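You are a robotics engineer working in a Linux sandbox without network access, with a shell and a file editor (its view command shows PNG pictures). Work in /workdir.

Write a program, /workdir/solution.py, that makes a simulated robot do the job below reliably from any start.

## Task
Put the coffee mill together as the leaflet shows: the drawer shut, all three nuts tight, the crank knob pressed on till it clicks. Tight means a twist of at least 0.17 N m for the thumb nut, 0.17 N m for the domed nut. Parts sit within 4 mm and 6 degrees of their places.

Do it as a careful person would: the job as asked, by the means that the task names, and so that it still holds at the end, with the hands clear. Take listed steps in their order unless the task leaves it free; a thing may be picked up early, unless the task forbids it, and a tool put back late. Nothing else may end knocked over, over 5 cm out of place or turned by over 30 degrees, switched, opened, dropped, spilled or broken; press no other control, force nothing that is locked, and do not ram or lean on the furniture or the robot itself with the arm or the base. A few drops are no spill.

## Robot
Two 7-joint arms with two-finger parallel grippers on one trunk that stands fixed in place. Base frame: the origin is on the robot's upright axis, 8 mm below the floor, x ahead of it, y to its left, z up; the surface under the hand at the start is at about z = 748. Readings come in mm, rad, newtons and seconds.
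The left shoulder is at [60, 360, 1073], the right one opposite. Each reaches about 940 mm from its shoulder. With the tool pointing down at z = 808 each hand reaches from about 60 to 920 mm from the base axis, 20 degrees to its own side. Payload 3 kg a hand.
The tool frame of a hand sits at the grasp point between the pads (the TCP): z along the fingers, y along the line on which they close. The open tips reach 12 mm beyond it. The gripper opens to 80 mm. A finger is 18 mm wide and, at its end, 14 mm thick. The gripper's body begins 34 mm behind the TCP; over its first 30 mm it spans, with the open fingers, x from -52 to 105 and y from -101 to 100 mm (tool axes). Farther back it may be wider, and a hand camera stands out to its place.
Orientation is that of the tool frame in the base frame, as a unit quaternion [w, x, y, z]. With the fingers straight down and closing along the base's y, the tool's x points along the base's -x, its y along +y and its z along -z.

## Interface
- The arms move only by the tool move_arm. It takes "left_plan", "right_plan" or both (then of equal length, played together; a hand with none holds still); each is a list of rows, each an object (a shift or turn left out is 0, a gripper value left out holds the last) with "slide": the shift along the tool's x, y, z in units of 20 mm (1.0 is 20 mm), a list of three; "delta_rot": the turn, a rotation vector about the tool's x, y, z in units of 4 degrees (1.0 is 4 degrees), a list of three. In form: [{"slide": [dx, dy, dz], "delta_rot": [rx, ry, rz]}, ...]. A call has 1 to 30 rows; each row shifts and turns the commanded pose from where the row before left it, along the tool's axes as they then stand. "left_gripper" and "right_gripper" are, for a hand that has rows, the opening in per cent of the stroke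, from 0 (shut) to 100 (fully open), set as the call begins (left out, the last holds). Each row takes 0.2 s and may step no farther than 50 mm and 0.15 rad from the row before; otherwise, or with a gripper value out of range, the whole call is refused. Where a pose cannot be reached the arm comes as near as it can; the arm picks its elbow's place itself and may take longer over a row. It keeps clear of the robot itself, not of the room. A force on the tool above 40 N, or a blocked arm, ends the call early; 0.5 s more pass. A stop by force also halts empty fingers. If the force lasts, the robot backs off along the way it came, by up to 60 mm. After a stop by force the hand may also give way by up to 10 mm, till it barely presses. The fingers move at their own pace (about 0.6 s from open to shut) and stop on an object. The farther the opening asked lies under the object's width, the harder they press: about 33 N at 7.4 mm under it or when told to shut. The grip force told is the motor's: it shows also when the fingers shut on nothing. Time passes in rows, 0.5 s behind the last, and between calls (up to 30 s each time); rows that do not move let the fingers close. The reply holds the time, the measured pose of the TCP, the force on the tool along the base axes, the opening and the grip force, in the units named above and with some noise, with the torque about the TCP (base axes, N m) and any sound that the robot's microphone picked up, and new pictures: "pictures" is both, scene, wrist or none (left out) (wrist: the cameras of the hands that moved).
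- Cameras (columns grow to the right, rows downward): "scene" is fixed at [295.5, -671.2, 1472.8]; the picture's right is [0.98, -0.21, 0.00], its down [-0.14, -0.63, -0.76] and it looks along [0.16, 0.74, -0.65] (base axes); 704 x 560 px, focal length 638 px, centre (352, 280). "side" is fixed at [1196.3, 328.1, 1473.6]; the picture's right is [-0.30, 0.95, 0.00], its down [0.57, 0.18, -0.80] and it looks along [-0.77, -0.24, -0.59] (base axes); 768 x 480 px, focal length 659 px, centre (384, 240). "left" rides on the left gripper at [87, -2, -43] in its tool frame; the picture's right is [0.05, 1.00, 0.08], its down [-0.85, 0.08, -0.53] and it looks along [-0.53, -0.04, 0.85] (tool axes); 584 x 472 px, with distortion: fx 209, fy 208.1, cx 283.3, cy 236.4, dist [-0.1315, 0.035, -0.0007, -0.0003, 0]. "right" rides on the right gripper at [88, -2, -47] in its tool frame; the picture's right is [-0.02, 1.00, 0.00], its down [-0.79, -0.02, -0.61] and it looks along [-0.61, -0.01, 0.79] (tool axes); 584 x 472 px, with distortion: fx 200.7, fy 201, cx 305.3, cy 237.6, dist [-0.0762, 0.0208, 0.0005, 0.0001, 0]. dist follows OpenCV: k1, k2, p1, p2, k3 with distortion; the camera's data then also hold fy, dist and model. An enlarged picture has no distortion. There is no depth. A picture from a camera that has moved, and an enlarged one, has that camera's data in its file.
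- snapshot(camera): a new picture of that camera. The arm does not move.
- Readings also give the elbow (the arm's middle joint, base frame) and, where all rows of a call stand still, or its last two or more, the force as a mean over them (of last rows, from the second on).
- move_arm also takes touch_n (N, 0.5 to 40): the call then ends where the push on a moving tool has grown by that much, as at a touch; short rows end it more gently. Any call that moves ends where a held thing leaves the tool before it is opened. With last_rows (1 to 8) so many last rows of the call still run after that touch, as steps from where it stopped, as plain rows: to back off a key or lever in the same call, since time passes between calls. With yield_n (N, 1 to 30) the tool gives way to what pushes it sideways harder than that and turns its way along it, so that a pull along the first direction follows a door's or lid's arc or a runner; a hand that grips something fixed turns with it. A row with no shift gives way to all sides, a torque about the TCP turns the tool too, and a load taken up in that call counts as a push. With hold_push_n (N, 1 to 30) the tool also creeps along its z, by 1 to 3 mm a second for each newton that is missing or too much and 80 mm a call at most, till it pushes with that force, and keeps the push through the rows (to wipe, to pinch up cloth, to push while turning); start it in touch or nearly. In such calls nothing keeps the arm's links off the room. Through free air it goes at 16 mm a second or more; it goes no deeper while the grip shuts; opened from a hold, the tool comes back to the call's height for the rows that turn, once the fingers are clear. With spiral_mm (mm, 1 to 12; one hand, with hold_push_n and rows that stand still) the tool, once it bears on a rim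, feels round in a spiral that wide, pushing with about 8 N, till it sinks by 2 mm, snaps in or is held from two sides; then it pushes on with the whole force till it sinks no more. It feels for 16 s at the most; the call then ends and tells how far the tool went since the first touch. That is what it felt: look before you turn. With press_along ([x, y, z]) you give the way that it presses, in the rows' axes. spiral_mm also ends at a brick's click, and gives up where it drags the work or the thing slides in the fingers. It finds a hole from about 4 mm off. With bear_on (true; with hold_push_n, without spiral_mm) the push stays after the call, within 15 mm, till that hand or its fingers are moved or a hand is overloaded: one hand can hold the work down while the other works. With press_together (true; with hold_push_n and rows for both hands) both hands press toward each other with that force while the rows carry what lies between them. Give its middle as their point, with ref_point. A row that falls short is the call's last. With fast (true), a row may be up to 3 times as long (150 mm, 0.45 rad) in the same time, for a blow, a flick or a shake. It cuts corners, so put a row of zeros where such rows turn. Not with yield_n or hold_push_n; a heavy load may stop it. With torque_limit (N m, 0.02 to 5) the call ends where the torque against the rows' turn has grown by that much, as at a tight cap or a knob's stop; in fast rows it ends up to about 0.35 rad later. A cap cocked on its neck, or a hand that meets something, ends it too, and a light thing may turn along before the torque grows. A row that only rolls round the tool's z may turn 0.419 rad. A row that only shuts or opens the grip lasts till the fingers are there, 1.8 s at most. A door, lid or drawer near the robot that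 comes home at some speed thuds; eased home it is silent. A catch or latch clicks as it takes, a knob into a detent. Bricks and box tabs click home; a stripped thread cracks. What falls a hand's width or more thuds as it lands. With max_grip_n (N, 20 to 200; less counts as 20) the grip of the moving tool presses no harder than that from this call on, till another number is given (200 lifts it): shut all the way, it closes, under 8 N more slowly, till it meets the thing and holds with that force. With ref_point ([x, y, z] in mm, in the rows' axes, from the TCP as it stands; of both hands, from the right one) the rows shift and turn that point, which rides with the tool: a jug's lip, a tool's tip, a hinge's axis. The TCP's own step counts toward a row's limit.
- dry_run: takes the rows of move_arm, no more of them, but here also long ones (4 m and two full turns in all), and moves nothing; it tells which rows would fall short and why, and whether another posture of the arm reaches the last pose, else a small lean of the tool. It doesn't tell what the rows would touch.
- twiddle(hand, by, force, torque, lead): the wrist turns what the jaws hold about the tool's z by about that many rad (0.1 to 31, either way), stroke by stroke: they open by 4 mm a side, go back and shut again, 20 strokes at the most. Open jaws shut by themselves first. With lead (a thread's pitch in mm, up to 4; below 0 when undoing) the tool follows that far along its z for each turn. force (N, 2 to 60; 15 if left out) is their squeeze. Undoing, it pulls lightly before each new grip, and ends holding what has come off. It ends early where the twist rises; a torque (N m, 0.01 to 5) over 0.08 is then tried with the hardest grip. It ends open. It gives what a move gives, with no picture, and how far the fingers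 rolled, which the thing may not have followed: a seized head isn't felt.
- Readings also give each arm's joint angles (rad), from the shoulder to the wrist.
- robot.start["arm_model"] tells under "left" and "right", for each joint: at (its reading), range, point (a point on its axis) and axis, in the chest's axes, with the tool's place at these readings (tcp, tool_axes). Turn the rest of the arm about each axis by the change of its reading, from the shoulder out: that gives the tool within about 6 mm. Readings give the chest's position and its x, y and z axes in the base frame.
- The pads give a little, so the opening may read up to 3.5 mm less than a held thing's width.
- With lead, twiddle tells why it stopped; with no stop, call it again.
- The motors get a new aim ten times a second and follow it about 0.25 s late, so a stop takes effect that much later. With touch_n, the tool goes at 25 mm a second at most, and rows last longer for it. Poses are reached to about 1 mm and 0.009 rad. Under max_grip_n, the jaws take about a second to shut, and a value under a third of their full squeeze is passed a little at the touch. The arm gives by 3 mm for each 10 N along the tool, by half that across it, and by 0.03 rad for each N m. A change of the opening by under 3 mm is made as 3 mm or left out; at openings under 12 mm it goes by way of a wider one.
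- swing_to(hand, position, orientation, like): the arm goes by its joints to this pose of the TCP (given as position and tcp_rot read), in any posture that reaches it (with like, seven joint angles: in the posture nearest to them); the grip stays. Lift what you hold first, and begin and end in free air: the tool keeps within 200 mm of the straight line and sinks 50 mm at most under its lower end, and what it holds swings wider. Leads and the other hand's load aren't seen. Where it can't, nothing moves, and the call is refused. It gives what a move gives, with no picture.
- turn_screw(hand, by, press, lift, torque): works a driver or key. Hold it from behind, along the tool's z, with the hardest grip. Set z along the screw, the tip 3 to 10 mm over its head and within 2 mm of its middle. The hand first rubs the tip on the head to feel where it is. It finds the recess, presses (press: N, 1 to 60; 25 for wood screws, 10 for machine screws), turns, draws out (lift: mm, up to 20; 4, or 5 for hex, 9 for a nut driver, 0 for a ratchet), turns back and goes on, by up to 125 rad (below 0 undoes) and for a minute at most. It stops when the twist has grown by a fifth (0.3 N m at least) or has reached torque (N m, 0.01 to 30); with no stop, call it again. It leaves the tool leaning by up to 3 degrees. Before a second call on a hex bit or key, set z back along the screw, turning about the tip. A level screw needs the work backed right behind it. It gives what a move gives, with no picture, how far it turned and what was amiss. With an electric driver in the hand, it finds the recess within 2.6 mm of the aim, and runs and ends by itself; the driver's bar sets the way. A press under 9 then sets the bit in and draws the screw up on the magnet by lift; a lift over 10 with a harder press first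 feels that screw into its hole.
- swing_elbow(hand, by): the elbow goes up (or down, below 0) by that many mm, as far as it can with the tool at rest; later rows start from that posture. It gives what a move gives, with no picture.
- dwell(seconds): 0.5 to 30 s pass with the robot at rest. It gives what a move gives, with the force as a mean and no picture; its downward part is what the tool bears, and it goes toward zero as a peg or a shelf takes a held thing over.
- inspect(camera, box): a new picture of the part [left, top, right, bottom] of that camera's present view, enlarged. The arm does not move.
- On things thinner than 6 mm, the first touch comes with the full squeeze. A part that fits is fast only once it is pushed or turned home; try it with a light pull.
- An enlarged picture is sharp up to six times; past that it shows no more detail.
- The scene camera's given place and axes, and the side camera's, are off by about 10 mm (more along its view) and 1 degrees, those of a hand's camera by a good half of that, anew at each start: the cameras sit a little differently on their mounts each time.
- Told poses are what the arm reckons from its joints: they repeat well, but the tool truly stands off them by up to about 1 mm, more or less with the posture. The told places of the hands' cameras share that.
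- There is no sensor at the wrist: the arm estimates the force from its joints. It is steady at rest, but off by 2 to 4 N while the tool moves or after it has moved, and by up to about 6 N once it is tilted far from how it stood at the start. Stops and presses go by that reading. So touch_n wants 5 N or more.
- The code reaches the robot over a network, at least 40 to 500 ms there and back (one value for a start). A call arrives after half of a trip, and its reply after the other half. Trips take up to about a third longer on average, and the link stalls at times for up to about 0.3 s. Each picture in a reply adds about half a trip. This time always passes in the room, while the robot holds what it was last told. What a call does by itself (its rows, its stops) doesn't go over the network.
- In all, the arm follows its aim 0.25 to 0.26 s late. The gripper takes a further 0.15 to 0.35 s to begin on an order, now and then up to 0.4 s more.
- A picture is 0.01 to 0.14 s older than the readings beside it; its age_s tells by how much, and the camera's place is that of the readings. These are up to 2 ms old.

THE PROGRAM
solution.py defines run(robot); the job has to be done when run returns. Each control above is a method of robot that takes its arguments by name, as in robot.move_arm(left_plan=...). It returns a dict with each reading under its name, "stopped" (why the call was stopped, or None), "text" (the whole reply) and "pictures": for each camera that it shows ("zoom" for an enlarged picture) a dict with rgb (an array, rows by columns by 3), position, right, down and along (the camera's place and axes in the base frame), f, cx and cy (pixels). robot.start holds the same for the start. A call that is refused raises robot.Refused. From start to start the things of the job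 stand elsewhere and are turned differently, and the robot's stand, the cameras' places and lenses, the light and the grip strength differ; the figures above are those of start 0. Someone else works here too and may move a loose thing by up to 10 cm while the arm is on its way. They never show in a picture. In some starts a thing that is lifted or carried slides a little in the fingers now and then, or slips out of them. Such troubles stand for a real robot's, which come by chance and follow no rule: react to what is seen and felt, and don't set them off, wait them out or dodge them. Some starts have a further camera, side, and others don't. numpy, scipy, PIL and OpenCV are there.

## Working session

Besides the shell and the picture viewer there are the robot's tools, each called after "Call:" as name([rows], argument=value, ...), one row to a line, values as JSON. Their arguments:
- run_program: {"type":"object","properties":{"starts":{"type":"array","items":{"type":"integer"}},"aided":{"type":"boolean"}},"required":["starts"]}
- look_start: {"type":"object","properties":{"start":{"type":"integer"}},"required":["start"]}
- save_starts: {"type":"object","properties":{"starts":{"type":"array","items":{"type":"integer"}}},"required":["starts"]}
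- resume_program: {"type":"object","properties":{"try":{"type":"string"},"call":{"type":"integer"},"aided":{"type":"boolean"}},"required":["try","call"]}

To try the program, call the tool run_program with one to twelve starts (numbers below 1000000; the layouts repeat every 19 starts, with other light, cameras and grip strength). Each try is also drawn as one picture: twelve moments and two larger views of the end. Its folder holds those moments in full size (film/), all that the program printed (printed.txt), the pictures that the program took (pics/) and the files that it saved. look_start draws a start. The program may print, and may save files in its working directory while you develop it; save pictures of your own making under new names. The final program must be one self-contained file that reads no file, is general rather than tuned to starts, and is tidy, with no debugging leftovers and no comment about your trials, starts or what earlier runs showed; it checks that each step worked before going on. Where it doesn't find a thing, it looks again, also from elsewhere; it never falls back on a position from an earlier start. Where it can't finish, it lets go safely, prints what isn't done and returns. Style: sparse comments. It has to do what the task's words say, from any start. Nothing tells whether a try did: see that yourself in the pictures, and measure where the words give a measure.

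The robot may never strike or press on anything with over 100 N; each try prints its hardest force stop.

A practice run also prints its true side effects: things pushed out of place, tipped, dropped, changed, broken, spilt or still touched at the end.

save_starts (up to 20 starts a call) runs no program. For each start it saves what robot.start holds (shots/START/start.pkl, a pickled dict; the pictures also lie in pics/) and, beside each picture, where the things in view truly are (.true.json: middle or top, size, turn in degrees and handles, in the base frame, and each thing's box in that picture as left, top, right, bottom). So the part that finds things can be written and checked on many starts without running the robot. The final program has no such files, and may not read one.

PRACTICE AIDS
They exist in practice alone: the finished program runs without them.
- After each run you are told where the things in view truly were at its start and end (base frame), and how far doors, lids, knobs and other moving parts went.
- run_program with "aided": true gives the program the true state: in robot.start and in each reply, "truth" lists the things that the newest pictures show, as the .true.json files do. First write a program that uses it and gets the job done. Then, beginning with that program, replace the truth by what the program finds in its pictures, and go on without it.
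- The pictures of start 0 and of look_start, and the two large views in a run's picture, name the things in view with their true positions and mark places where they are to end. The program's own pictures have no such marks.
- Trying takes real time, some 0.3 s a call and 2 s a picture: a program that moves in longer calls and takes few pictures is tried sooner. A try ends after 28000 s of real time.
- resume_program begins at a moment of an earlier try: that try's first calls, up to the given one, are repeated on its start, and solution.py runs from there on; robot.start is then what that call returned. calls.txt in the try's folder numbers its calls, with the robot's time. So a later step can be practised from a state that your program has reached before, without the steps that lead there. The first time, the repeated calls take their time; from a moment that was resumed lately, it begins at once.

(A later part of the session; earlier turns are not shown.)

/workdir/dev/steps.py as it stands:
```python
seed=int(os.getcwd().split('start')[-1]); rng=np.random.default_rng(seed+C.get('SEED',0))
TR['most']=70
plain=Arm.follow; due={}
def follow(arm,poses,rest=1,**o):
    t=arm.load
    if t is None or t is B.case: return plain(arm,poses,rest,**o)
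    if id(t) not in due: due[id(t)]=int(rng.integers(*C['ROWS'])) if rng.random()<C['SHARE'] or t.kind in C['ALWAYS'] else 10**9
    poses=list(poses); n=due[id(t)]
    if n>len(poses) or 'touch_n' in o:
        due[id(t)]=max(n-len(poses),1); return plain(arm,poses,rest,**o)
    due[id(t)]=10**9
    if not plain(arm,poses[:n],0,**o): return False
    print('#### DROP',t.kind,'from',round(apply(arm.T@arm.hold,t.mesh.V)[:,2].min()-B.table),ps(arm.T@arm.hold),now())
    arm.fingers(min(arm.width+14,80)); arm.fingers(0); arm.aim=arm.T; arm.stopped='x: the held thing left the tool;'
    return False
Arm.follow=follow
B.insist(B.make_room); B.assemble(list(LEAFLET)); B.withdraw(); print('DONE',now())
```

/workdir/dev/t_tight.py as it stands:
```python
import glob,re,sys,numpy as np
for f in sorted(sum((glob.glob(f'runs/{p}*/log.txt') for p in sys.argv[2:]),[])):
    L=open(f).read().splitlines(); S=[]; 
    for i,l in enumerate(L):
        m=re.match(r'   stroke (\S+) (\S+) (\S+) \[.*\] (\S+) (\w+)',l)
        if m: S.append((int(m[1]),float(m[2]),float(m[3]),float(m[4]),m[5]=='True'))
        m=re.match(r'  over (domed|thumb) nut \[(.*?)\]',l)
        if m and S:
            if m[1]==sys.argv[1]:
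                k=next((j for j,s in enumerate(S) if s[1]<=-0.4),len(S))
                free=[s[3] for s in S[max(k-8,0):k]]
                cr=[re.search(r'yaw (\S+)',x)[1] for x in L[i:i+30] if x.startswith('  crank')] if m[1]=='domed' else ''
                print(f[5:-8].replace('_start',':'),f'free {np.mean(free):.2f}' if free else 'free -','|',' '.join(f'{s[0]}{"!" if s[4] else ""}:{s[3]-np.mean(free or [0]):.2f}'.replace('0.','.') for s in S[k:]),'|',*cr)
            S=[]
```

```bash
cd /workdir && cat src/e_bench.py
```

```text
# ---------------------------------------------------------------- what stands where

class Thing:
    def __init__(self, kind, mesh, T):
        self.kind, self.mesh, self.T = kind, mesh, T
        self.seated = False
        self.guesses = []  # where on the case it may have come to rest
        self.barred = ()  # places from which it has kept a hand
        self.leeway = 0.0  # grows each time that it is missed and then found in the same place

    @property
    def solid(self):
        return self.mesh, self.T

    @property
    def middle(self):
        return self.corners().mean(0)

    @property
    def size(self):
        return norm(np.ptp(self.mesh.V, axis=0))

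    def corners(self, margin=0.0):
        return apply(self.T, self.mesh.corners(margin))

    def cloud(self):
        return apply(self.T, self.mesh.cloud())

    def encloses(self, points):
        p = apply(inv(self.T), points)
        return ((p > self.mesh.V.min(0) - 0.5) & (p < self.mesh.V.max(0) + 0.5)).all(1)

    def near(self, T, within=12.0):
        return norm(apply(self.T - T, self.mesh.corners()), axis=1).max() < within

    def tipped(self):
        return self.kind != 'spindle' and angle(self.T[:3, 2], EZ) > (130 if self.kind == 'knob' else 40)

    def turns(self):
        n = TURNS.get(self.kind, ROUND)
        return [turn(EZ, 360 * k / n) for k in range(n)]


def box_gap(boxes, T, points, most=30.0):
    """The least distance of the points from boxes that stand at T."""
    lo, hi = boxes[:, ::2], boxes[:, 1::2]
    p = (points - T[:3, 3]) @ T[:3, :3]
    p = p[((p > lo.min(0) - most) & (p < hi.max(0) + most)).all(1)]
    for a, b in zip(lo, hi):
        near = p[(p[:, 2] > a[2] - most) & (p[:, 2] < b[2] + most)]
        if len(near):
            most = min(most, norm(np.maximum(np.maximum(a - near, near - b), 0), axis=1).min())
    return most


def box_floors(boxes, T):
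    return T[2, 3] + np.minimum(boxes[:, ::2] * T[2, :3], boxes[:, 1::2] * T[2, :3]).sum(1)


# T: the part's pose, turned the way round that suits the grip; opening: of the fingers as they come or go
Hold = namedtuple('Hold', 'cost arm grip T opening')


class Bench:
    """The things on the table, and the ways for a hand to get at them."""

    def __init__(self, robot):
        self.robot = robot
        self.arms = [Arm(robot, 'left'), Arm(robot, 'right')]
        self.table, self.middle, self.things, self.lost = 742.0, 110.0, [], []
        self.case = self.goal = self.ground = None
        self.roomy = self.closed = False
        self.posts = []  # the bearings from which a hand has set out to stop the crank
        self.patience = 0.0  # with a poor likeness; grows with each search of the whole table that finds nothing
        self.set_scale(1.0)

    @property
    def site(self):
        return self.case.T if self.goal is None else self.goal

    def set_scale(self, scale):
        self.scale, self.grips = scale, part_grips(scale)
        self.meshes = {kind: mesh.scaled(scale) for kind, mesh in part_meshes().items()}
        for thing in self.things:
            thing.mesh = self.meshes.get(thing.kind, thing.mesh)

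    def sized(self, T):
        return pose(T[:3, 3] * self.scale, T)

    def on_case(self, T):
        return self.case.T @ self.sized(T)

    def part(self, kind):
        return next(t for t in self.things if t.kind == kind)

    def loose(self):
        return [t for t in self.things if t.kind in self.grips and t not in self.mill()]

    def mill(self):
        return [self.case, *(t for t in self.things if t.seated)]

    def mill_mesh(self):
        return sum((t.mesh.moved(inv(self.case.T) @ t.T) for t in self.mill()[1:]), self.case.mesh)

    def shift_mill(self, T):
        move = T @ inv(self.case.T)
        for thing in self.mill():
            thing.T = move @ thing.T

    def cloud(self, *but):
        """Points on all other things, save on the leaflet's foot, which a fingertip may brush."""
        clouds = [(t.cloud(), t.kind != 'leaflet') for t in self.things if t not in but]
        return np.vstack([np.zeros((0, 3))] + [points[whole | (points[:, 2] > self.table + 17)] for points, whole in clouds])

    def solids(self, near, *but):
        return [t.solid for t in self.things if t not in but and norm(t.middle - near) < 220]

    def room(self, arm, T, opening, cloud):
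        """The gap between the arm, with its tool at T, and all else; the fingertips may come right down to the table."""
        gap, bulk = 30.0, arm.bulk(T, opening)
        for points in (cloud[::19], cloud):
            for boxes, at in bulk:
                floors = box_floors(boxes, at) - self.table
                tips = (boxes[:, 4] > -13) & (floors > 0.3)
                gap = box_gap(boxes, at, points, min(gap, floors[~tips].min()))
                if gap <= 0:
                    return gap
        return gap

    def other(self, arm):
        return self.arms[arm is self.arms[0]]

    def berth(self, arm, p):
        """Where a hand waits while the other works at p; None if there is no such place near the table."""
        bearings = np.radians(np.arange(0, 61, 10)) * arm.sign
        places = arm.shoulder + np.c_[320 * np.cos(bearings), 320 * np.sin(bearings), 0 * bearings + 70]
        places = places[(np.abs(places[:, 1] - self.middle) < 660) | (bearings == 0)]
        gaps = np.minimum(norm((places - p)[:, :2], axis=1), 420)
        return tool_pose(places[gaps.argmax()], 0) if gaps.max() > 320 else None

    def reaches(self, arm, T):
        other, p = self.other(arm), T[:3, 3]
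        return norm((p - other.shoulder)[:2]) > 220 and self.berth(other, p) is not None and arm.posture(T) is not None

    def holds(self, thing, T, grips=None, arms=None, cloud=None):
        """For each arm and grip, the best way to have the hand on the thing when it stands at T."""
        cloud = self.cloud(thing) if cloud is None else cloud
        cloud = cloud[norm((cloud - T[:3, 3])[:, :2], axis=1) < 420]
        poses = [T @ S for S in thing.turns()]
        for grip in grips or (pinches(thing.kind, self.scale) if thing.tipped() else self.grips[thing.kind]):
            tools = np.array(poses) @ grip.G
            downward = np.flatnonzero((tools[:, 2, 2] < -0.6) & (np.abs(tools[:, 2, 1]) < 0.7))
            for arm in arms or self.arms:
                best = None
                for strain, k in sorted((arm.strain(tools[k]) + 6 * abs(tools[k, 2, 1]), k) for k in downward):
                    if strain + grip.cost + 1 >= (best.cost if best else np.inf):
                        break
                    gap, spare = self.finger_room(arm, tools[k], grip.width, cloud)
                    cost = strain + grip.cost + 12 / np.clip(gap, 0.1, 12) + 14 / spare - 1
                    if gap > 2 and (not best or cost < best.cost) and self.comes_down(arm, tools[k], grip.width + spare, cloud):
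                        best = Hold(cost, arm, grip, poses[k], grip.width + spare)
                if best:
                    yield best

    def comes_down(self, arm, tool, opening, cloud):
        """Whether the hand can come straight down to the tool's pose, past what overhangs."""
        boxes, above = hand_boxes(opening), drawn_back(tool, 20)
        high = cloud[cloud[:, 2] > max(self.table + 130, above[2, 3])]
        return (all(box_gap(boxes, shift(z=h) @ above, high, 6) > 5 for h in range(15, 190, 15))
                and all(self.reaches(arm, shift(z=h) @ tool) for h in (0, 110)))

    def finger_room(self, arm, tool, width, cloud):
        """The gap round the hand on its way to a grip, and how much wider than the grip the fingers may be."""
        for spare in (14.0, 7.0):
            low = self.room(arm, tool, width + spare, cloud)
            gap = min(self.room(arm, drawn_back(tool, h), width + spare, cloud) for h in (4, 25)) if low > 0.8 else 0.0
            if gap > 4.5:
                break
        return gap, spare

    def travel(self, arm, T, opening=None):
        other = self.other(arm)
        berth = self.berth(other, T[:3, 3])
        if berth is None:
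            raise Trouble('the hands would come too near each other')
        aside = other.sign * (other.T[1, 3] - berth[1, 3]) > -10 and norm((other.T[:3, 3] - other.shoulder)[:2]) < 345
        if not aside or other.T[2, 3] < berth[2, 3] - 10:
            self.fly(other, berth)
        self.fly(arm, T, opening)

    def fly(self, arm, T, opening=None):
        """Goes to T. Near the shoulder it goes by the joints, or the elbow would swing out to the side."""
        def inside(P):
            return norm((P[:3, 3] - arm.shoulder)[:2]) < 470

        if inside(T) and T[2, 3] > self.table + 340:
            above = shift(z=T[2, 3] - arm.T[2, 3]) @ arm.T
            self.cross(arm, next(filter(inside, [*arm.arc(above, T, 20), T])), opening)
            if np.abs(arm.q[[2, 4]]).max() > 0.2 and arm.swing(T):
                return
        self.cross(arm, T, opening)
        if T[2, 3] > self.table + 200:
            arm.raise_elbow()
        if T[2, 3] > self.table + 340 and arm.tangled():
            arm.swing(T)

    def cross(self, arm, T, opening):
        """Up, across above everything in the way, and down to T."""
        cloud = self.cloud(arm.load)
        width = max(arm.width, opening or 0)
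        load, pace = (arm.load.mesh.box(), 0.55) if arm.load else (None, 1.0)

        def gap(P):
            hand = min(self.room(arm, P, width, cloud), box_gap(hand_boxes(0)[:10], P, cloud), P[2, 3] - TIP - self.table)
            if not arm.load:
                return hand
            return min(hand, box_gap(load, P @ arm.hold, cloud), box_floors(load, P @ arm.hold)[0] - self.table + 8)

        start = arm.aim = arm.T
        for height in np.arange(min(start[2, 3], T[2, 3], self.table + 460), self.table + 480, 20):
            a, b = (arm.drawn_in(shift(z=height - P[2, 3]) @ P) if height > P[2, 3] else P for P in (start, T))
            across = arm.arc(a, b, 36 * pace)
            if all(gap(P) > 20 for P in [a, b, *across]):
                break
        rise = [*between(start, a, 25 * pace), a] if a is not start else []
        sink = [b, *between(b, T, 18)] if b is not T else []
        arm.go(rise + across + sink, grip=opening)

    def park(self):
        for arm in sorted(self.arms, key=lambda arm: arm.T[2, 3]):
            berth = self.berth(arm, self.other(arm).shoulder)
            if arm.miss(berth)[0] > 10:
                self.fly(arm, berth)

    def refit(self, thing, views, prior, reach, T=None, axes=None):
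        T = thing.T if T is None else T
        return fit(thing.mesh, T, views, prior, reach, self.solids(apply(T, thing.mesh.corners().mean(0)), thing), axes)
```

```bash
cd /workdir && python3 dev/t_tight.py domed 074 073 | cut -c1-260; echo; grep -n "take domed\|mounted\|post \|  crank\|over domed\|over knob\|host" runs/074_start151/log.txt | tail -40 | cut -c1-260
```

```text
074:150 free 0.03 | 60:-.01 80:-.03 60:-.05 80:-.01 55!:.12 39!:.02 80:.24 80:-.06 | 75.6 1.1
074:151 free 0.09 | 4!:.02 37!:-.02 80:.00 80:.01 | -142.6 -31.3 -8.8 -0.3
074:152 free -0.00 | 80:.16 17!:-.03 22!:.02 80:.04 80:.11 | -164.8 -3.4 1.1
074:153 free 0.18 | 60:.03 80:.02 51!:.20 60:-.08 80:.19 60:.20 80:.24 6!:.08 8!:-.01 80:-.07 80:-.04 | -136.2 0.3
074:154 free -0.10 | 60:.05 80:.09 60:.04 80:.10 33!:.08 3!:.09 80:.39 80:.30 | -77.2 0.7
074:156 free 0.05 | 8!:-.02 10!:-.02 80:-.05 80:-.18 | -15.9 0.5
074:179 free 0.13 | 48!:-.03 15!:.00 80:.20 80:.13 | -53.9 -1.5 1.2

512:  crank [  0.72   0.11 168.83] yaw -142.6 tilt 0.0 0.58    
517:  crank [ -0.45   0.59 168.64] yaw -31.3 tilt 0.4 0.58    
522:  crank [ -0.46   0.31 168.75] yaw -8.8 tilt 0.5 0.65    
527:  crank [ -0.32  -0.02 168.8 ] yaw -0.3 tilt 0.5 0.64    
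562:  host [ -0.28   0.17 168.4 ] yaw -0.5 tilt 0.5 [  0.89   0.41 308.39] [(-107, 0.47), (-109, 0.26), (-103, 0.18), (-115, 0.14), (-99, 0.18), (-95, 0.14)] 
566:  host [ -0.24   0.18 168.42] yaw -0.9 tilt 0.5 [  0.93   0.41 308.41] [(-107, 0.13), (-112, 0.16), (-103, 0.17), (-115, 0.17), (-97, 0.18), (-95, 0.15)] 
567:  over knob [ 88.36  -0.85 175.54] yaw 180.0 tilt 0.2 [0.21, 0.41, 0.22, 0.21, 0.22, 0.2] 
568: mounted knob [-0.99  4.27  0.18] t=2090 n=1220
580:  host [  0.07   0.08 168.46] yaw -0.8 tilt 0.5 [  1.24   0.31 308.45] [(-107, 0.55), (-107, 0.55), (-102, 0.15), (-115, 0.11), (-100, 0.16), (-97, 0.12)] 
584:  host [  0.39   0.23 168.44] yaw -0.1 tilt 0.5 [  1.56   0.47 308.44] [(-107, 0.64), (-107, 0.64), (-107, 0.63), (-108, 0.58), (-102, 0.35), (-99, 0.27)] 
585:  over knob [ 84.79  -0.38 172.08] yaw -179.5 tilt 3.7 [0.7, 0.7, 0.21, 0.19, 0.14, 0.14] 
586: mounted knob [-4.45  0.47  3.71] t=2127 n=1250
598:  host [  1.77  -0.1  168.24] yaw -0.2 tilt 0.5 [  2.94   0.14 308.23] [(-107, 0.54), (-107, 0.51), (-103, 0.22), (-116, 0.1), (-100, 0.18), (-96, 0.14)] 
602:  host [  0.75   0.25 168.43] yaw -0.0 tilt 0.5 [  1.92   0.5  308.42] [(-107, 0.67), (-107, 0.67), (-106, 0.67), (-107, 0.66), (-100, 0.31), (-98, 0.26)] 
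603:  over knob [ 84.92  -0.33 172.26] yaw -180.0 tilt 3.6 [0.69, 0.7, 0.48, 0.21, 0.17, 0.16] 
604: mounted knob [-4.26  0.58  3.61] t=2162 n=1280
616:  host [  1.68   0.07 168.29] yaw 0.0 tilt 0.5 [  2.84   0.32 308.29] [(-107, 0.54), (-107, 0.54), (-102, 0.16), (-116, 0.1), (-100, 0.16), (-97, 0.12)] 
620:  host [  0.84   0.31 168.43] yaw -0.6 tilt 0.5 [  2.01   0.55 308.42] [(-107, 0.67), (-107, 0.67), (-107, 0.67), (-107, 0.67), (-100, 0.31), (-96, 0.19)] 
621:  over knob [ 85.    -1.34 172.46] yaw 179.1 tilt 3.8 [0.71, 0.71, 0.25, 0.19, 0.15, 0.15] 
622: mounted knob [-4.07  0.87  3.76] t=2197 n=1309
634:  host [  1.58  -0.19 168.23] yaw -0.3 tilt 0.5 [  2.75   0.05 308.22] [(-107, 0.56), (-107, 0.56), (-102, 0.2), (-116, 0.1), (-101, 0.17), (-97, 0.12)] 
638:  host [  0.66   0.24 168.42] yaw -0.9 tilt 0.5 [  1.83   0.47 308.41] [(-107, 0.66), (-107, 0.67), (-107, 0.67), (-107, 0.66), (-101, 0.3), (-97, 0.21)] 
639:  over knob [ 84.75  -1.33 172.13] yaw -178.9 tilt 3.7 [0.7, 0.7, 0.7, 0.21, 0.17, 0.16] 
640: mounted knob [-4.39  0.43  3.65] t=2231 n=1338
652:  host [  1.58  -0.06 168.23] yaw -0.7 tilt 0.5 [  2.75   0.17 308.23] [(-107, 0.56), (-107, 0.56), (-102, 0.18), (-116, 0.1), (-101, 0.18), (-97, 0.14)] 
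656:  host [  0.67   0.16 168.42] yaw -1.0 tilt 0.5 [  1.84   0.39 308.41] [(-107, 0.68), (-107, 0.68), (-107, 0.68), (-108, 0.68), (-102, 0.33), (-98, 0.2)] 
657:  over knob [ 84.89  -2.25 172.26] yaw 178.3 tilt 3.7 [0.7, 0.71, 0.29, 0.28, 0.16, 0.15] 
658: mounted knob [-4.27  1.03  3.74] t=2266 n=1367
670:  host [  1.74  -0.23 168.24] yaw -0.7 tilt 0.5 [  2.91   0.   308.24] [(-108, 0.56), (-108, 0.56), (-103, 0.24), (-117, 0.1), (-101, 0.19), (-97, 0.12)] 
674:  host [  0.96   0.12 168.38] yaw -1.0 tilt 0.5 [  2.13   0.34 308.37] [(-108, 0.66), (-108, 0.66), (-107, 0.66), (-108, 0.65), (-101, 0.31), (-98, 0.21)] 
675:  over knob [ 84.92  -2.06 172.13] yaw -178.8 tilt 3.7 [0.69, 0.7, 0.59, 0.2, 0.14, 0.13] 
676: mounted knob [-4.4   0.83  3.67] t=2298 n=1395
688:  host [  1.65  -0.31 168.23] yaw -0.8 tilt 0.5 [  2.82  -0.08 308.22] [(-108, 0.55), (-108, 0.55), (-103, 0.24), (-116, 0.09), (-101, 0.18), (-97, 0.12)] 
692:  host [  0.79   0.11 168.39] yaw -1.0 tilt 0.5 [  1.96   0.34 308.39] [(-107, 0.67), (-107, 0.67), (-107, 0.67), (-108, 0.67), (-102, 0.32), (-99, 0.23)] 
693:  over knob [ 84.83  -2.1  172.18] yaw -178.5 tilt 3.6 [0.69, 0.69, 0.59, 0.27, 0.16, 0.15] 
694: mounted knob [-4.35  0.89  3.64] t=2334 n=1425
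706:  host [  1.77  -0.28 168.19] yaw -0.9 tilt 0.5 [  2.94  -0.05 308.18] [(-108, 0.56), (-108, 0.56), (-103, 0.23), (-116, 0.1), (-101, 0.18), (-97, 0.11)] 
710:  host [  0.75   0.05 168.34] yaw -1.0 tilt 0.5 [  1.92   0.28 308.34] [(-107, 0.67), (-107, 0.67), (-107, 0.67), (-108, 0.66), (-102, 0.35), (-97, 0.2)] 
711:  over knob [ 84.8   -2.2  171.94] yaw -178.3 tilt 3.7 [0.69, 0.69, 0.27, 0.28, 0.16, 0.17] 
712: mounted knob [-4.59  0.85  3.71] t=2366 n=1453
```

```bash
cd /workdir && sed -n 470,530p runs/074_start151/log.txt | cut -c1-220; ls runs/074_start151; cat dev/trace.py dev/exp2.py
```

```text
   > 1730.8 left left hand out of reach, approached as far as the arm can: row 1
  elbow left 228 228 [ 0.52  0.07 -0.2   2.4   1.26  0.76 -2.15] (np.float64(0.5266550112358291), np.float64(0.17906535491117861))
  post (np.float64(0.14591874561081453), np.float64(0.11089922107027027)) [ 0.9  1.5 -0.9]
   stroke 80 6.2 19.6 [-1.  -0.3 -0.4] 0.26 False
   stroke 80 6.0 19.6 [-1.7 -0.1  1.2] 0.19 False
   stroke 80 5.8 19.6 [-0.4  0.1  1. ] 0.2 False
   stroke 80 5.5 19.6 [-1.  -0.3  1.3] 0.22 False
   stroke 80 5.3 19.6 [-0.7  0.7  0.8] 0.1 False
   stroke 80 5.1 19.6 [-1.9 -1.9  1.4] 0.22 False
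   stroke 80 4.9 19.6 [-2.2 -2.1  2.7] 0.15 False
   stroke 80 4.6 20.0 [0.  0.7 1.1] 0.2 False
   stroke 80 4.4 20.2 [-1.3 -1.3  2.2] 0.07 False
   stroke 80 4.2 20.0 [-3.  -2.   0.5] 0.13 False
   stroke 80 4.0 19.6 [0.3 0.9 1.7] 0.05 False
   stroke 80 3.8 19.6 [-1.5 -0.4  1.1] 0.22 False
   stroke 80 3.5 19.6 [-1.1  0.9  1. ] 0.06 False
   stroke 80 3.3 19.6 [-0.8  2.2 -0.2] 0.14 False
   stroke 80 3.1 20.0 [-1.7  0.   1.4] 0.1 False
   stroke 80 2.9 20.2 [-0.2  0.2  1. ] 0.1 False
   stroke 80 2.6 20.0 [-0.4  0.9  0.6] 0.03 False
   stroke 80 2.4 19.6 [-3.4 -2.2  1.3] 0.02 False
   stroke 80 2.2 19.6 [-0.7  0.6 -0.2] 0.08 False
   stroke 80 2.0 19.6 [-1.   0.4  0.8] 0.19 False
   stroke 80 1.8 19.6 [0.2 0.2 1.4] 0.06 False
   stroke 80 1.5 19.6 [-0.9  0.8  1. ] 0.11 False
   stroke 80 1.3 19.6 [-2.6 -0.7  0.9] 0.11 False
   stroke 80 1.1 19.6 [-0.3  1.5  1.3] 0.14 False
   stroke 80 0.9 19.6 [-0.6  0.5  0.9] 0.11 False
   stroke 80 0.6 19.6 [-0.4  0.6  2.4] 0.16 False
   stroke 80 0.4 20.0 [-0.5 -0.8  1.5] 0.15 False
   stroke 80 0.2 20.2 [-0.5  0.6  1.1] -0.03 False
   stroke 80 -0.0 20.2 [-1.3 -0.4  1.3] 0.03 False
   stroke 80 -0.2 19.6 [-0.2  0.3  0.2] 0.05 False
   > 1877.4 right stopped in row 4 (right hand): the torque grew by the amount asked; the commanded pose is now the measured one
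   stroke 4 -0.5 19.6 [-0.6  0.6  0.7] 0.11 True
   > 1882.4 right stopped in row 9 (right hand): the torque grew by the amount asked; the commanded pose is now the measured one
   stroke 37 -0.5 19.6 [0.1 1.5 1.7] 0.07 True
   stroke 80 -0.5 19.6 [-2.6  2.   0.9] 0.09 False
   stroke 80 -0.5 19.6 [-0.4  1.8  1.4] 0.1 False
  swung left 1.0 [ 0.33 -0.38 -0.16  2.36  0.57  1.06 -1.15] [-0.   -0.77  0.    2.57  0.    1.34 -0.  ] [-101.   359.1 1357.1] [0.33 0.16] t=1907 n=1095
  mill [-0.3   0.14 -0.01] yaw -0.2 tilt 0.0 0.56
  over domed nut [ -0.05   0.16 179.55] yaw 0.0 tilt 0.3 [0.71, 0.7, 0.7] 
  crank [  0.72   0.11 168.83] yaw -142.6 tilt 0.0 0.58    
  mill [ 0.36 -0.34  0.24] yaw 0.2 tilt 0.0 0.64
  mill [-0.1  -0.32 -0.27] yaw 0.3 tilt 0.0 0.61
  mill [ 0.08 -0.07  0.14] yaw -0.2 tilt 0.0 0.54
  come over [  0.13   0.65 179.57] yaw 2.4 tilt 0.1 0.68
  crank [ -0.45   0.59 168.64] yaw -31.3 tilt 0.4 0.58    
  mill [-0.19  0.33  0.07] yaw -0.1 tilt 0.0 0.66
  mill [0.09 0.08 0.28] yaw -0.1 tilt 0.0 0.65
  mill [-0.09  0.06 -0.29] yaw -0.0 tilt 0.0 0.61
  come over [ -0.28   0.13 179.64] yaw 113.7 tilt 0.3 0.67
  crank [ -0.46   0.31 168.75] yaw -8.8 tilt 0.5 0.65    
  mill [ 0.05  0.1  -0.03] yaw 0.1 tilt 0.0 0.68
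  mill [-0.08 -0.    0.04] yaw -0.2 tilt 0.0 0.67
  mill [-0.05 -0.03 -0.17] yaw 0.1 tilt 0.0 0.65
  come over [ -0.31  -0.01 179.62] yaw 136.2 tilt 0.4 0.68
  crank [ -0.32  -0.02 168.8 ] yaw -0.3 tilt 0.5 0.64    
  mill [0.12 0.06 0.13] yaw 0.0 tilt 0.0 0.69
== saved 1142 (1, None) t=1972 n=1142
carry knob to [ 357.59 -156.62  754.1 ] yaw -60.0 tilt 78.9
calls.txt
film
film.png
log.txt
pics
printed.txt
solution.py
state_1008.pkl
state_1142.pkl
state_1158.pkl
state_1220.pkl
state_1250.pkl
state_1280.pkl
state_1309.pkl
state_1338.pkl
state_1367.pkl
state_1395.pkl
state_141.pkl
state_1425.pkl
state_1453.pkl
state_169.pkl
state_229.pkl
state_247.pkl
state_259.pkl
state_298.pkl
state_308.pkl
state_329.pkl
state_342.pkl
state_382.pkl
state_396.pkl
state_446.pkl
state_462.pkl
state_503.pkl
state_548.pkl
state_569.pkl
state_595.pkl
state_611.pkl
state_653.pkl
state_699.pkl
state_727.pkl
state_740.pkl
state_782.pkl
state_797.pkl
state_80.pkl
state_844.pkl
state_899.pkl
state_916.pkl
state_95.pkl
state_955.pkl
state_969.pkl


import pickle, os, time
TR = dict(n=0, truth={}, pics=[], draw=True)
np.set_printoptions(precision=2, suppress=True, linewidth=200)
def draw(view, solids, others=(), gam=0.6, cols=((255, 0, 0), (0, 200, 0), (255, 0, 255), (0, 0, 255)), im=None):
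    if im is None: im = np.ascontiguousarray((255 * (view.rgb[..., ::-1] / 255.) ** gam).astype(np.uint8))
    for i, (m, T) in enumerate(solids):
        P, _ = outline(m, T, view, list(others) + view.blockers, spacing=4, most=2000)
        for u in view.project(apply(T, P)): cv2.circle(im, tuple((u * 16).round().astype(int)), 9, cols[i % len(cols)], -1, cv2.LINE_AA, 4)
    return im
def trace_fit(mesh, T0, T, views, others, q):
    if not TR['draw']: return
    os.makedirs('fit', exist_ok=True)
    for v in views[-1:]:
        im = np.ascontiguousarray(draw(v, [(mesh, T)], others)[::-1, ::-1]); TR['n'] += 1
        cv2.putText(im, f"{TR['n']} q{q:.2f} {T[:3,3]-T0[:3,3]} {np.degrees(rotvec(T[:3,:3]@T0[:3,:3].T))}", (4, 16), 0, .5, (0, 0, 255), 1, cv2.LINE_AA)
        cv2.imwrite(f"fit/{getattr(TR.get('robot'),'n',0):04d}_{TR['n']%100:02d}.jpg", im)
def now(): return f"t={TR.get('t',0):.0f} n={getattr(TR.get('robot'),'n',0)}"
def trace_reply(arm, r):
    TR['t'] = r['t']
    extra = [l for l in r['text'].split('\n') if l and not l.startswith(('left_', 'right_', 'chest', 't:', 'truth', 'stops so far', 'left joints allow', 'right joints allow')) and 'changed by as much as was asked' not in l]
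    if extra: print('   >', r['t'], arm.side, ' | '.join(extra)[:400])
def trace_picture(arm, r):
    for t in r.get('truth') or []: TR['truth'].setdefault(t['name'], []).append(t)
    TR['last'] = r.get('truth')
def ps(T): return f"{T[:3,3]} yaw {yaw_of(T):.1f} tilt {angle(T[:3,2],EZ):.1f}"

import traceback, json, io
class Counted:
    def __init__(s,r,n=0): s.r=r; s.n=n; s.start=r.start; s.Refused=r.Refused; TR['robot']=s
    def __getattr__(s,k):
        f=getattr(s.r,k)
        def g(**a):
            s.n+=1; return f(**a)
        return g
def save(B,tag=''):
    ix=lambda t: None if t is None else B.things.index(t)
    if isinstance(tag,tuple): tag=(tag[0],ix(tag[1]))
    pickle.dump(dict(things=[(t.kind,None if t.kind in B.meshes else (t.mesh.V,t.mesh.F),t.T,t.seated) for t in B.things],table=B.table,scale=B.scale,ground=B.ground,roomy=B.roomy,
      at=[(a.told,a.q,a.elbow,a.width) for a in B.arms],arms=[dict(drift=a.drift,offset=a.offset,mount=a.mount,hold=a.hold,bias=a.bias,lens=a.lens,bracket=a.bracket,load=ix(a.load),grip=a.load and next((k for k,g in enumerate(B.grips[a.load.kind]) if g is a.grip),tuple(a.grip))) for a in B.arms],
      middle=B.middle,model=B.robot.start['arm_model'],n=B.robot.n,tag=tag),open(f'state_{B.robot.n}.pkl','wb'))
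    print('== saved',B.robot.n,tag,now())
def load(cls,robot,path):
    S=pickle.load(open(path,'rb')); robot.start['arm_model']=S['model']; robot.n=S['n']
    robot.start['pictures']={k:a['lens'] for k,a in zip(('left','right'),S['arms'])}
    B=cls(robot); B.table=S['table']; B.set_scale(S['scale']); B.ground=S['ground']; B.roomy=S.get('roomy',True); B.middle=S['middle']
    for k,m,T,se in S['things']:
        t=Thing(k,B.meshes[k] if m is None else Mesh(*m),T); t.seated=se; B.things.append(t)
    B.case=B.part('case'); B.closed=B.part('drawer').seated and S['tag']!=(14,B.things.index(B.part('drawer')))
    for a,d in zip(B.arms,S['arms']):
        a.__dict__.update(d); a.aim=a.T
        if a.load is not None: a.load=B.things[a.load]; a.grip=Grip(*a.grip) if isinstance(a.grip,tuple) else B.grips[a.load.kind][a.grip]
    return B,S['tag']
NAME={'case':'mill case','drawer':'grounds drawer','ring':'burr ring','spindle':'burr spindle','hopper':'bean hopper','bridge':'bridge bar','lid':'half lid','sleeve':'spacer sleeve','crank':'crank arm','knob':'crank knob'}
def true(k,B=None,thing=None):
    L=[t for t in TR.get('last') or [] if t['name']==NAME.get(k,k)]
    if not L: return ''
    if thing is None: return f"T:{k[:3]} yaw {L[0]['yaw']:.0f}"
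    t=min(L,key=lambda t:norm(t['centre']-thing.middle)); return f"T: d{t['centre']-thing.middle} yaw {wrap(t['yaw']-yaw_of(B.case.T)):.0f} tilt {t['tilt']}"
def on_trouble(B,e):
    tb=traceback.extract_tb(e.__traceback__); print('!! TROUBLE',now(),'>'.join(f.name for f in tb[1:]),'' if isinstance(e,Trouble) else f'BUG {e!r} line {tb[-1].lineno}')
    TR['troubles']=TR.get('troubles',0)+1
    if B.ground is not None: save(B,(14-len(B.mill())+1,None))
    if TR['troubles']>=TR.get('most',6): raise SystemError('too many troubles')
def run(robot):
    global print
    import builtins; LOG=open('log.txt','w'); print=lambda *a: builtins.print(*a,file=LOG,flush=True)
    robot=Counted(robot); C={'T0':robot.start['t']}; exec(CONFIG,C); TR['most']=C.get('MOST',6); TR['draw']=C.get('DRAW',True)
    try:
        if robot.start['t']>0: B,tag=load(Job,robot,'/workdir/runs/'+C['RES']+'.pkl')
        else:
            B=Job(robot); TR['draw']=False; B.insist(B.survey); tag='survey'; save(B,tag); TR['draw']=C.get('DRAW',True)
        if tag=='survey' and C.get('EXEC'): tag=(14,None)
        if tag=='survey': B.insist(B.make_room); tag=(14,None); save(B,tag)
        undone=LEAFLET[14-tag[0]:C.get('UPTO',14)]
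        if tag[1] is not None:
            real=B.mount
            def once(f): B.mount=real; return B.things[tag[1]]
            B.mount=once
        if C.get('EXEC'): exec(open('/workdir/dev/steps.py').read(),{**globals(),**locals()})
        else: B.assemble(undone); B.withdraw(); print('DONE',now())
    except (Exception) as e: print('FAILED',now(),traceback.format_exc()[-900:])
```

```bash
cd /workdir && cat src/c_parts.py | sed -n 1,180p
```

```text
# ---------------------------------------------------------------- the mill (nominal mm; its scale is measured)

CASE_TOP, CASE_FRONT, CASE_FLOOR, CASE_LEDGE = 95.0, 56.9, 11.6, 66.3
STUD_X, STUD_SHOULDER, STUD_TOP = 59.1, 143.4, 162.0
SPINDLE_SHOULDER = 110.6
DRAWER_HALF, DRAWER_KNOB = 39.55, (0, -23.0, 23.8)
LID_KNOB_Y, CRANK_PIN_X, REST_TOP = 30.45, 85.9, 13.3


def segment(r, y, z, n=25):
    a = np.linspace(np.arcsin(y / r), np.pi - np.arcsin(y / r), n)
    return np.c_[r * np.cos(a), r * np.sin(a), np.full(n, z)]


def cog(z):
    a = np.radians(np.arange(4)[:, None] * 90 + 3.75 * np.array([2, 3, 6, 7, 9, 10, 14, 15, 17, 18, 21, 22])).ravel()
    r = np.tile([17.5, 19.0, 19.0, 17.5], 12)
    return np.c_[r * np.cos(a), r * np.sin(a), np.full(48, z)]


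def square_hole():
    return block(-3.55, 3.55, -3.55, 3.55, 7.4, 7.52)


def case_mesh():
    def face(a, z0, z1, y):
        return np.array([[a, y, z1], [a, y, z0], [-a, y, z0], [-a, y, z1]])

    stud = lathe((5.24, CASE_TOP), (5.24, STUD_SHOULDER), (2.85, STUD_SHOULDER), (2.85, 160.5), (1.9, STUD_TOP), n=20)
    walls = loft([face(40.66, 11.42, 53.46, 48), face(40.66, 11.42, 53.46, -CASE_FRONT),
                  face(64.5, 11.41, 84.25, -CASE_FRONT), face(64.5, 11.41, 84.25, CASE_FRONT)])
    return (block(-73.8, 73.8, -CASE_LEDGE, CASE_LEDGE, 0.9, 11.4) + walls + holed_plate(72.2, 62.65, 23.4, 84.25, CASE_TOP)
            + block(-23.85, 23.85, -CASE_FRONT - 0.1, -CASE_FRONT, 63.6, 76.6)
            + stud.moved(shift(STUD_X)) + stud.moved(shift(-STUD_X)))


def part_meshes():
    hole, rail = lathe((3.43, -0.02), (3.43, 7.27), n=24), block(-3.7, 3.7, -46, 46, 4, REST_TOP)
    return {
        'case': case_mesh(),
        'drawer': loft([oblong(-39.55, 39.55, 0, 101.1, 0), oblong(-39.55, 39.55, 0, 101.1, 40.1),
                        oblong(-35.58, 35.58, 0.1, 97.1, 40.1), oblong(-35.58, 35.58, 0.1, 97.1, 3.5)])
        + block(-45.17, 45.17, -7.8, 0.2, 0.7, 45.8)
        + lathe((4.1, 7.8), (4.1, 19.5), (9.55, 19.5), (9.55, 27.6), n=24).moved(shift(z=23.8) @ turn(EX, 90)),
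        'ring': lathe((22.88, 0.2), (22.88, 21.4), (26.7, 21.4), (26.7, 31.8), (17.9, 31.8), (17.9, 0.2), closed=True),
        'spindle': lathe((2.4, 0), (2.4, 7.3), (15.3, 7.3), (15.3, 13.5), (6.5, 41.3), (4.73, 41.3), (4.73, SPINDLE_SHOULDER), n=24)
        + block(-3.15, 3.15, -3.15, 3.15, SPINDLE_SHOULDER, 128.6) + lathe((2.83, 128.6), (2.83, 138.5), (1.85, 140), n=20),
        'hopper': lathe((30.47, 0.5), (30.47, 13.5), (49.5, 38.45), (49.5, 47.5), (46.6, 47.5), (46.6, 39.5),
                        (25.86, 11.2), (27.2, 10.6), (27.2, 0.5), closed=True, n=60),
        'bridge': block(-70.45, 70.45, -10.4, 10.4, 0, 7.25) + lathe((5.2, -0.02), (5.2, 7.27), n=24)
        + hole.moved(shift(STUD_X)) + hole.moved(shift(-STUD_X)),
        'thumb nut': lathe((7.5, 0), (7.5, 2.9), (11.8, 2.9), (11.8, 12), (9.5, 12.65), (4, 12.65), (3.2, 11.88))
        + lathe((3.2, 11), (3.2, 11.9)),
        'lid': loft([segment(45.55, 12.35, 0), segment(45.55, 12.35, 6.05)])
        + loft([segment(50.8, 11.6, 6.05), segment(50.8, 11.6, 8.45)])
        + lathe((4.66, 8.45), (4.66, 11.3), (6.65, 13.3), (6.65, 22.3), (5.15, 23.8), n=24).moved(shift(y=LID_KNOB_Y)),
        'sleeve': lathe((8.6, 0), (8.6, 12.65), (5.5, 12.65), (5.2, 0), closed=True),
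        'setting ring': loft([cog(0), cog(7.5)]) + square_hole(),
        'crank': block(-10.32, 10.32, -10.32, 10.32, 0, 10.6) + block(-3.62, 3.62, -3.62, 3.62, -0.02, 10.62)
        + block(10.32, 93.3, -6.55, 6.55, 0.9, 6.4)
        + lathe((3.8, 6.4), (3.8, 23.7), (2.8, 24.7), n=20).moved(shift(CRANK_PIN_X)),
        'domed nut': lathe((7.47, 0), (7.47, 3.15), (10.9, 3.15), (10.9, 12.25), (7.5, 12.65), (7.5, 15.15),
                           (3.65, 18.55)),
        'knob': lathe((4.6, 12), (4.6, 0), (10.43, 0), (10.43, 17.73))
        + lathe((10.5, 17.73), (15.07, 23.7), (15.07, 34.2), (12.7, 37.55), (6.2, 39.9)),
        'rest': block(-66.5, 66.5, -47, 47, 0, 4) + rail.moved(shift(40.5)) + rail.moved(shift(-40.5)),
        'holder': block(-28.6, 28.6, -28.6, 28.6, 0, 5) + lathe((22.9, 5), (22.9, 22.7), (16.5, 22.7), (16.5, 10.5)),
    }


def leaflet_meshes(width):
    """The lower rim of the leaning leaflet, by which it is found, and the room that it takes up."""
    a = width / 2
    bars = block(-a, a, 0, 2, 0, 1), block(-a, 2 - a, 2, 130, 0, 1), block(a - 2, a, 2, 130, 0, 1)
    solid = loft([oblong(-a - 10, a + 10, 0, 0.95 * a, 0), oblong(-a - 10, a + 10, 0.93 * a, 0.95 * a, 1.29 * a)])
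    return [bar.moved(turn(EX, 54)) for bar in bars], solid


ROUND = 24
TURNS = {'case': 1, 'drawer': 1, 'spindle': 4, 'bridge': 2, 'lid': 1, 'setting ring': 4, 'crank': 1,
         'rest': 2, 'holder': 4}
# the ways in which a part can lie, other than upright
TIPPED = {
    'drawer': [turn(EY, 90), turn(EY, -90), turn(EX, 183.2), turn(EX, -90)],
    'ring': [turn(EY, 79.8), turn(EY, 180)],
    'spindle': [turn(EY, 95.7)],
    'hopper': [turn(EY, 63.4), turn(EY, 180)],
    'bridge': [turn(EX, 90)],
    'thumb nut': [turn(EY, 90), turn(EY, 180)],
    'lid': [*(turn(EX, tilt) for tilt in (132, -134.5, 180, 83)), *(turn(unit([-0.3, y, 0]), 150.5) for y in (-0.39, 0.39))],
    'sleeve': [turn(EY, 90)],
    'setting ring': [turn(EY, 90) @ turn(EZ, roll) for roll in (0, 10, 20)],
    'crank': [turn(EX, 90), turn(EX, -90), turn(EY, 190.2)],
    'domed nut': [turn(EY, 90), turn(EY, 139)],
    'knob': [turn(EY, tilt) for tilt in (78.9, 99, 125, 180)],
    'holder': [turn(EY, 180)],
}
# the ranges of log(red / green), log(green / blue) and log(brightness)
BRASS, STEEL = ((-0.1, 0.7, 3.3), (0.55, 3.0, 5.1)), ((-0.2, -0.15, 4.0), (0.3, 0.42, 5.5))
IRON, WOOD = ((-0.5, -0.25, 2.0), (0.35, 0.45, 3.8)), ((0.05, 0.15, 3.5), (0.55, 1.2, 5.3))
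STUFF = {'ring': STEEL, 'spindle': STEEL, 'sleeve': STEEL, 'bridge': IRON, 'crank': IRON, 'lid': BRASS, 'thumb nut': BRASS,
         'setting ring': BRASS, 'domed nut': BRASS, 'hopper': ((0.6, -0.3, 2.8), (2.2, 1.6, 4.5))}
# where a part that lies on a wrong side can be pinched: x, y, z, its width there and the yaw of the pads
WAISTS = {'drawer': [(*DRAWER_KNOB, 18.6, -90)], 'ring': [(0, 0, 25.0, 53.0, 0)], 'hopper': [(0, 0, 7.0, 60.6, 0)],
          'thumb nut': [(0, 0, 6.0, 23.0, 0)], 'sleeve': [(0, 0, 6.3, 16.6, 0)], 'domed nut': [(0, 0, 7.7, 21.4, 0)],
          'setting ring': [(0, 0, 3.7, 37.3, yaw) for yaw in (0, 30, 60)], 'knob': [(0, 0, 9.0, 20.5, 0)],
          'crank': [(70, 0, 3.6, 13.1, 0), (CRANK_PIN_X, 0, 20.0, 7.2, 90), (CRANK_PIN_X, 0, 20.0, 7.2, -90)]}
# the heights at which a fallen part may come to lie in or on another thing
PERCHES = {'case': CASE_TOP, 'drawer': 3.5, 'lid': 8.45, 'rest': 4.0}
STANDS = {'bridge': 'rest', 'spindle': 'holder'}
LEANING_SPINDLE = shift(-5.4, 0, 61.6) @ turn(EY, 22.5)
LOOK_ALIKE = {'thumb nut': 'domed nut', 'domed nut': 'thumb nut'}

# seat: the part's pose on the case; depth: its way in from the first contact; release: how far short of the seat the
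# hand lets it go; slack: how far short it may come to rest; spread, play: how widely it is shifted and turned while
# feeling for its way in; host: what it is threaded onto
Fitting = namedtuple('Fitting', 'kind seat depth release slack spread play host', defaults=(0.0, 2.2, 1.0, 0.0, None))
LEAFLET = [
    Fitting('drawer', shift(0, -CASE_FRONT, CASE_FLOOR), 101.0, release=59.0, slack=82.0),
    Fitting('ring', shift(z=74.5), 20.5),
    Fitting('spindle', shift(z=54.2), 52.0, spread=1.6),
    Fitting('hopper', shift(z=CASE_TOP), 10.4),
    Fitting('bridge', shift(z=STUD_SHOULDER), 50.5, release=8.0, play=1.0, host='spindle'),
    Fitting('thumb nut', shift(STUD_X, 0, 150.8), 11.7, slack=8.8, spread=2.0),
    Fitting('thumb nut', shift(-STUD_X, 0, 150.8), 11.7, slack=8.8, spread=2.0),
    Fitting('lid', shift(z=136.4), 14.0),
    Fitting('lid', shift(z=136.4) @ turn(EZ, 180), 14.0),
    Fitting('sleeve', shift(z=150.8), 43.2, host='spindle'),
    Fitting('setting ring', shift(z=164.8), 29.2, play=7.0, host='spindle'),
    Fitting('crank', shift(z=172.2), 21.8, play=7.0, host='spindle'),
    Fitting('domed nut', shift(z=182.8), 11.2, slack=8.8, spread=2.0, host='spindle'),
    Fitting('knob', shift(CRANK_PIN_X, 0, 180.1), 16.8, slack=10.0, spread=2.0, host='crank'),
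]

# G: the tool's pose in the part's frame; exact: whether the part can be fitted from this grip
Grip = namedtuple('Grip', 'G width cost exact')
DOWN = pose(R=np.diag([-1.0, 1.0, -1.0]))
AT_DRAWER_KNOB = pose(DRAWER_KNOB) @ turn(EZ, -90) @ turn(EY, 41) @ DOWN @ shift(-3, 0, -6.5)


def slant(grip):
    return angle(-grip.G[:3, 2], EZ)


def pinches(kind, scale):
    return [Grip(pose(np.array(point) * scale) @ turn(EZ, side) @ turn(EY, pitch) @ turn(EZ, yaw) @ DOWN @ shift(aside, 0, -7.5),
                 width * scale, 0.0, False) for *point, width, side in WAISTS.get(kind, [])
            for pitch in range(20, 91 if point[0] == CRANK_PIN_X else 166, 5) for yaw in (0, 180) for aside in (-3.5, 3.5)]


def part_grips(scale):
    def grips(point, width, yaws=(0,), exact=15, roll=0, cost=0.0, pitches=(0, -15, 15, -26, 26, -36, 36, -45, 45)):
        return [Grip(pose(np.array(point) * scale) @ turn(EX, roll) @ turn(EZ, yaw) @ turn(EY, pitch) @ DOWN,
                     width * scale, cost, abs(pitch) <= exact) for pitch in pitches for yaw in yaws]

    both, round_about, never = (0, 180), range(0, 360, 30), -1
    return {
        'case': [g for y in (-42.5, 42.5) for g in grips((0, y, 88), 41.3, both, pitches=(0,))],
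        'drawer': [g for x in (-37.57, 37.57) for g in grips((x, 18, 40), 3.5, (90,), 20, pitches=(-20,))
                   + grips((x, 40, 38), 3.5, (90, -90), never)] + grips((0, 99.1, 38), 3.5, both, never, cost=2.0),
        'ring': grips((0, 0, 35.5), 52.6),
        'spindle': grips((0, 0, 123), 6.4, exact=26) + grips((-7.6, 0, 96), 9.2, exact=51, pitches=(-51,))
        + [g for x in (-1, 1) for g in grips((4 * x, 0, 58), 9.0, exact=never, pitches=(96 * x, 76 * x))],
        'hopper': grips((0, 44.8, 35.5), 4.6, both, roll=-33),
        'bridge': grips((0, 0, 14.5), 20.7, exact=0),
        'thumb nut': grips((0, 0, 15), 22),
        'lid': grips((0, LID_KNOB_Y, 24.5), 12, round_about),
        'sleeve': grips((0, 0, 14.2), 16),
        'setting ring': grips((0, 0, 13.6), 37.3, (0, 30, 60), 0),
        'crank': grips((0, 0, 14.5), 20.6, both, 0) + grips((35, 0, 14), 13.1, both, never, cost=1.0)
        + grips((CRANK_PIN_X, 0, 21), 6, round_about, never, cost=3.0),
        'domed nut': grips((0, 0, 15.5), 21),
        'knob': grips((0, 0, 31), 29.3, pitches=(0, -15, 15)) + grips((-2.5, 0, 31.5), 29.3, exact=42, pitches=(-42,))
        + [g for x in (-1, 1) for g in grips((3 * x, 0, 29.5), 29.3, exact=never, pitches=(79 * x, 59 * x, 99 * x))]
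        + grips((0, 7, 20), 39.3, both, never, -90, 2.0, (0,)),
    }
```

```bash
cd /workdir && grep -n "other arm" runs/074_start155/log.txt | head -8 | cut -c1-330; n=$(grep -n "other arm" runs/074_start155/log.txt | head -1 | cut -d: -f1); sed -n "$((n-8)),$((n+22))p" runs/074_start155/log.txt | cut -c1-260; echo; grep -h "would meet" runs/0[4-7]*/log.txt runs/0[4-7]*/printed.txt | sed 's/[0-9.]\+//g' | cut -c1-150 | sort | uniq -c; grep -l "would meet" runs/*/log.txt runs/*/printed.txt
```

```text
423:   > 1706.8 right right hand out of reach, approached as far as the arm can: row 25 (row 25: the arm would meet the other arm; short by 4.0 mm and 0.017 rad)
427:   > 1710.4 right right hand out of reach, approached as far as the arm can: row 2 (row 2: the arm would meet the other arm; short by 4.0 mm and 0.0 rad)
428:   > 1711.3 right right hand out of reach, approached as far as the arm can: row 1 (row 1: the arm would meet the other arm; short by 5.0 mm and 0.0 rad)
431:   > 1714.1 right right hand out of reach, approached as far as the arm can: row 1 (row 1: the arm would meet the other arm; short by 25.0 mm and 0.07 rad)
435:   > 1717.5 right right hand out of reach, approached as far as the arm can: row 1 (row 1: the arm would meet the other arm; short by 4.0 mm and 0.0 rad)
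436:   > 1718.5 right right hand out of reach, approached as far as the arm can: row 1 (row 1: the arm would meet the other arm; short by 5.0 mm and 0.0 rad)
439:   > 1721.3 right right hand out of reach, approached as far as the arm can: row 1 (row 1: the arm would meet the other arm; short by 25.0 mm and 0.07 rad)
443:   > 1724.7 right right hand out of reach, approached as far as the arm can: row 1 (row 1: the arm would meet the other arm; short by 4.0 mm and 0.0 rad)
  inhand [0.38 0.04 0.51] yaw 0.1 tilt 0.1 0.56 35.6 vs grip [-0.96  0.13 -0.45] yaw 0.2 tilt 0.1
  down to -0.04 [-0.32  0.27] [-0.3  0.3  4.4] t=1686 n=891
  mill [ 0.51 -0.25 -0.44] yaw -0.1 tilt 0.0 0.7
  over setting ring [  0.19  -0.06 163.49] yaw -13.5 tilt 0.7 [0.52, 0.53, 0.53, 0.15, 0.16, 0.15, 0.1, 0.1, 0.09] 
 mounted setting ring [-0.11  0.25  0.71] t=1692 n=897
== saved 897 (3, None) t=1692 n=897
carry crank to [473.19 119.81 736.31] yaw 180.0 tilt 20.0
take crank right 7.2 lean 45 open 14 t=1692 n=897
   > 1706.8 right right hand out of reach, approached as far as the arm can: row 25 (row 25: the arm would meet the other arm; short by 4.0 mm and 0.017 rad)
the right arm stopped: out of reach; trying again
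!! TROUBLE t=1707 n=900 fit_part>mount>put_on>fetch>carry>take>travel>fly>cross>go 
== saved 900 (3, None) t=1707 n=900
   > 1710.4 right right hand out of reach, approached as far as the arm can: row 2 (row 2: the arm would meet the other arm; short by 4.0 mm and 0.0 rad)
   > 1711.3 right right hand out of reach, approached as far as the arm can: row 1 (row 1: the arm would meet the other arm; short by 5.0 mm and 0.0 rad)
carry crank to [473.19 119.81 736.31] yaw 180.0 tilt 20.0
take crank right 7.2 lean 45 open 14 t=1711 n=904
   > 1714.1 right right hand out of reach, approached as far as the arm can: row 1 (row 1: the arm would meet the other arm; short by 25.0 mm and 0.07 rad)
the right arm stopped: out of reach; trying again
!! TROUBLE t=1714 n=905 fit_part>mount>put_on>fetch>carry>take>travel>fly>cross>go 
== saved 905 (3, None) t=1714 n=905
   > 1717.5 right right hand out of reach, approached as far as the arm can: row 1 (row 1: the arm would meet the other arm; short by 4.0 mm and 0.0 rad)
   > 1718.5 right right hand out of reach, approached as far as the arm can: row 1 (row 1: the arm would meet the other arm; short by 5.0 mm and 0.0 rad)
carry crank to [473.19 119.81 736.31] yaw 180.0 tilt 20.0
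take crank right 7.2 lean 45 open 14 t=1718 n=909
   > 1721.3 right right hand out of reach, approached as far as the arm can: row 1 (row 1: the arm would meet the other arm; short by 25.0 mm and 0.07 rad)
the right arm stopped: out of reach; trying again
!! TROUBLE t=1721 n=910 fit_part>mount>put_on>fetch>carry>take>travel>fly>cross>go 
== saved 910 (3, None) t=1721 n=910
   > 1724.7 right right hand out of reach, approached as far as the arm can: row 1 (row 1: the arm would meet the other arm; short by 4.0 mm and 0.0 rad)
   > 1725.7 right right hand out of reach, approached as far as the arm can: row 1 (row 1: the arm would meet the other arm; short by 5.0 mm and 0.0 rad)
carry crank to [473.19 119.81 736.31] yaw 180.0 tilt 20.0

     31    >  right right hand out of reach, approached as far as the arm can: row  (row : the arm would meet the other arm; short by  mm and  rad)
runs/047_start101/log.txt
runs/073_start179/log.txt
runs/074_start155/log.txt
```

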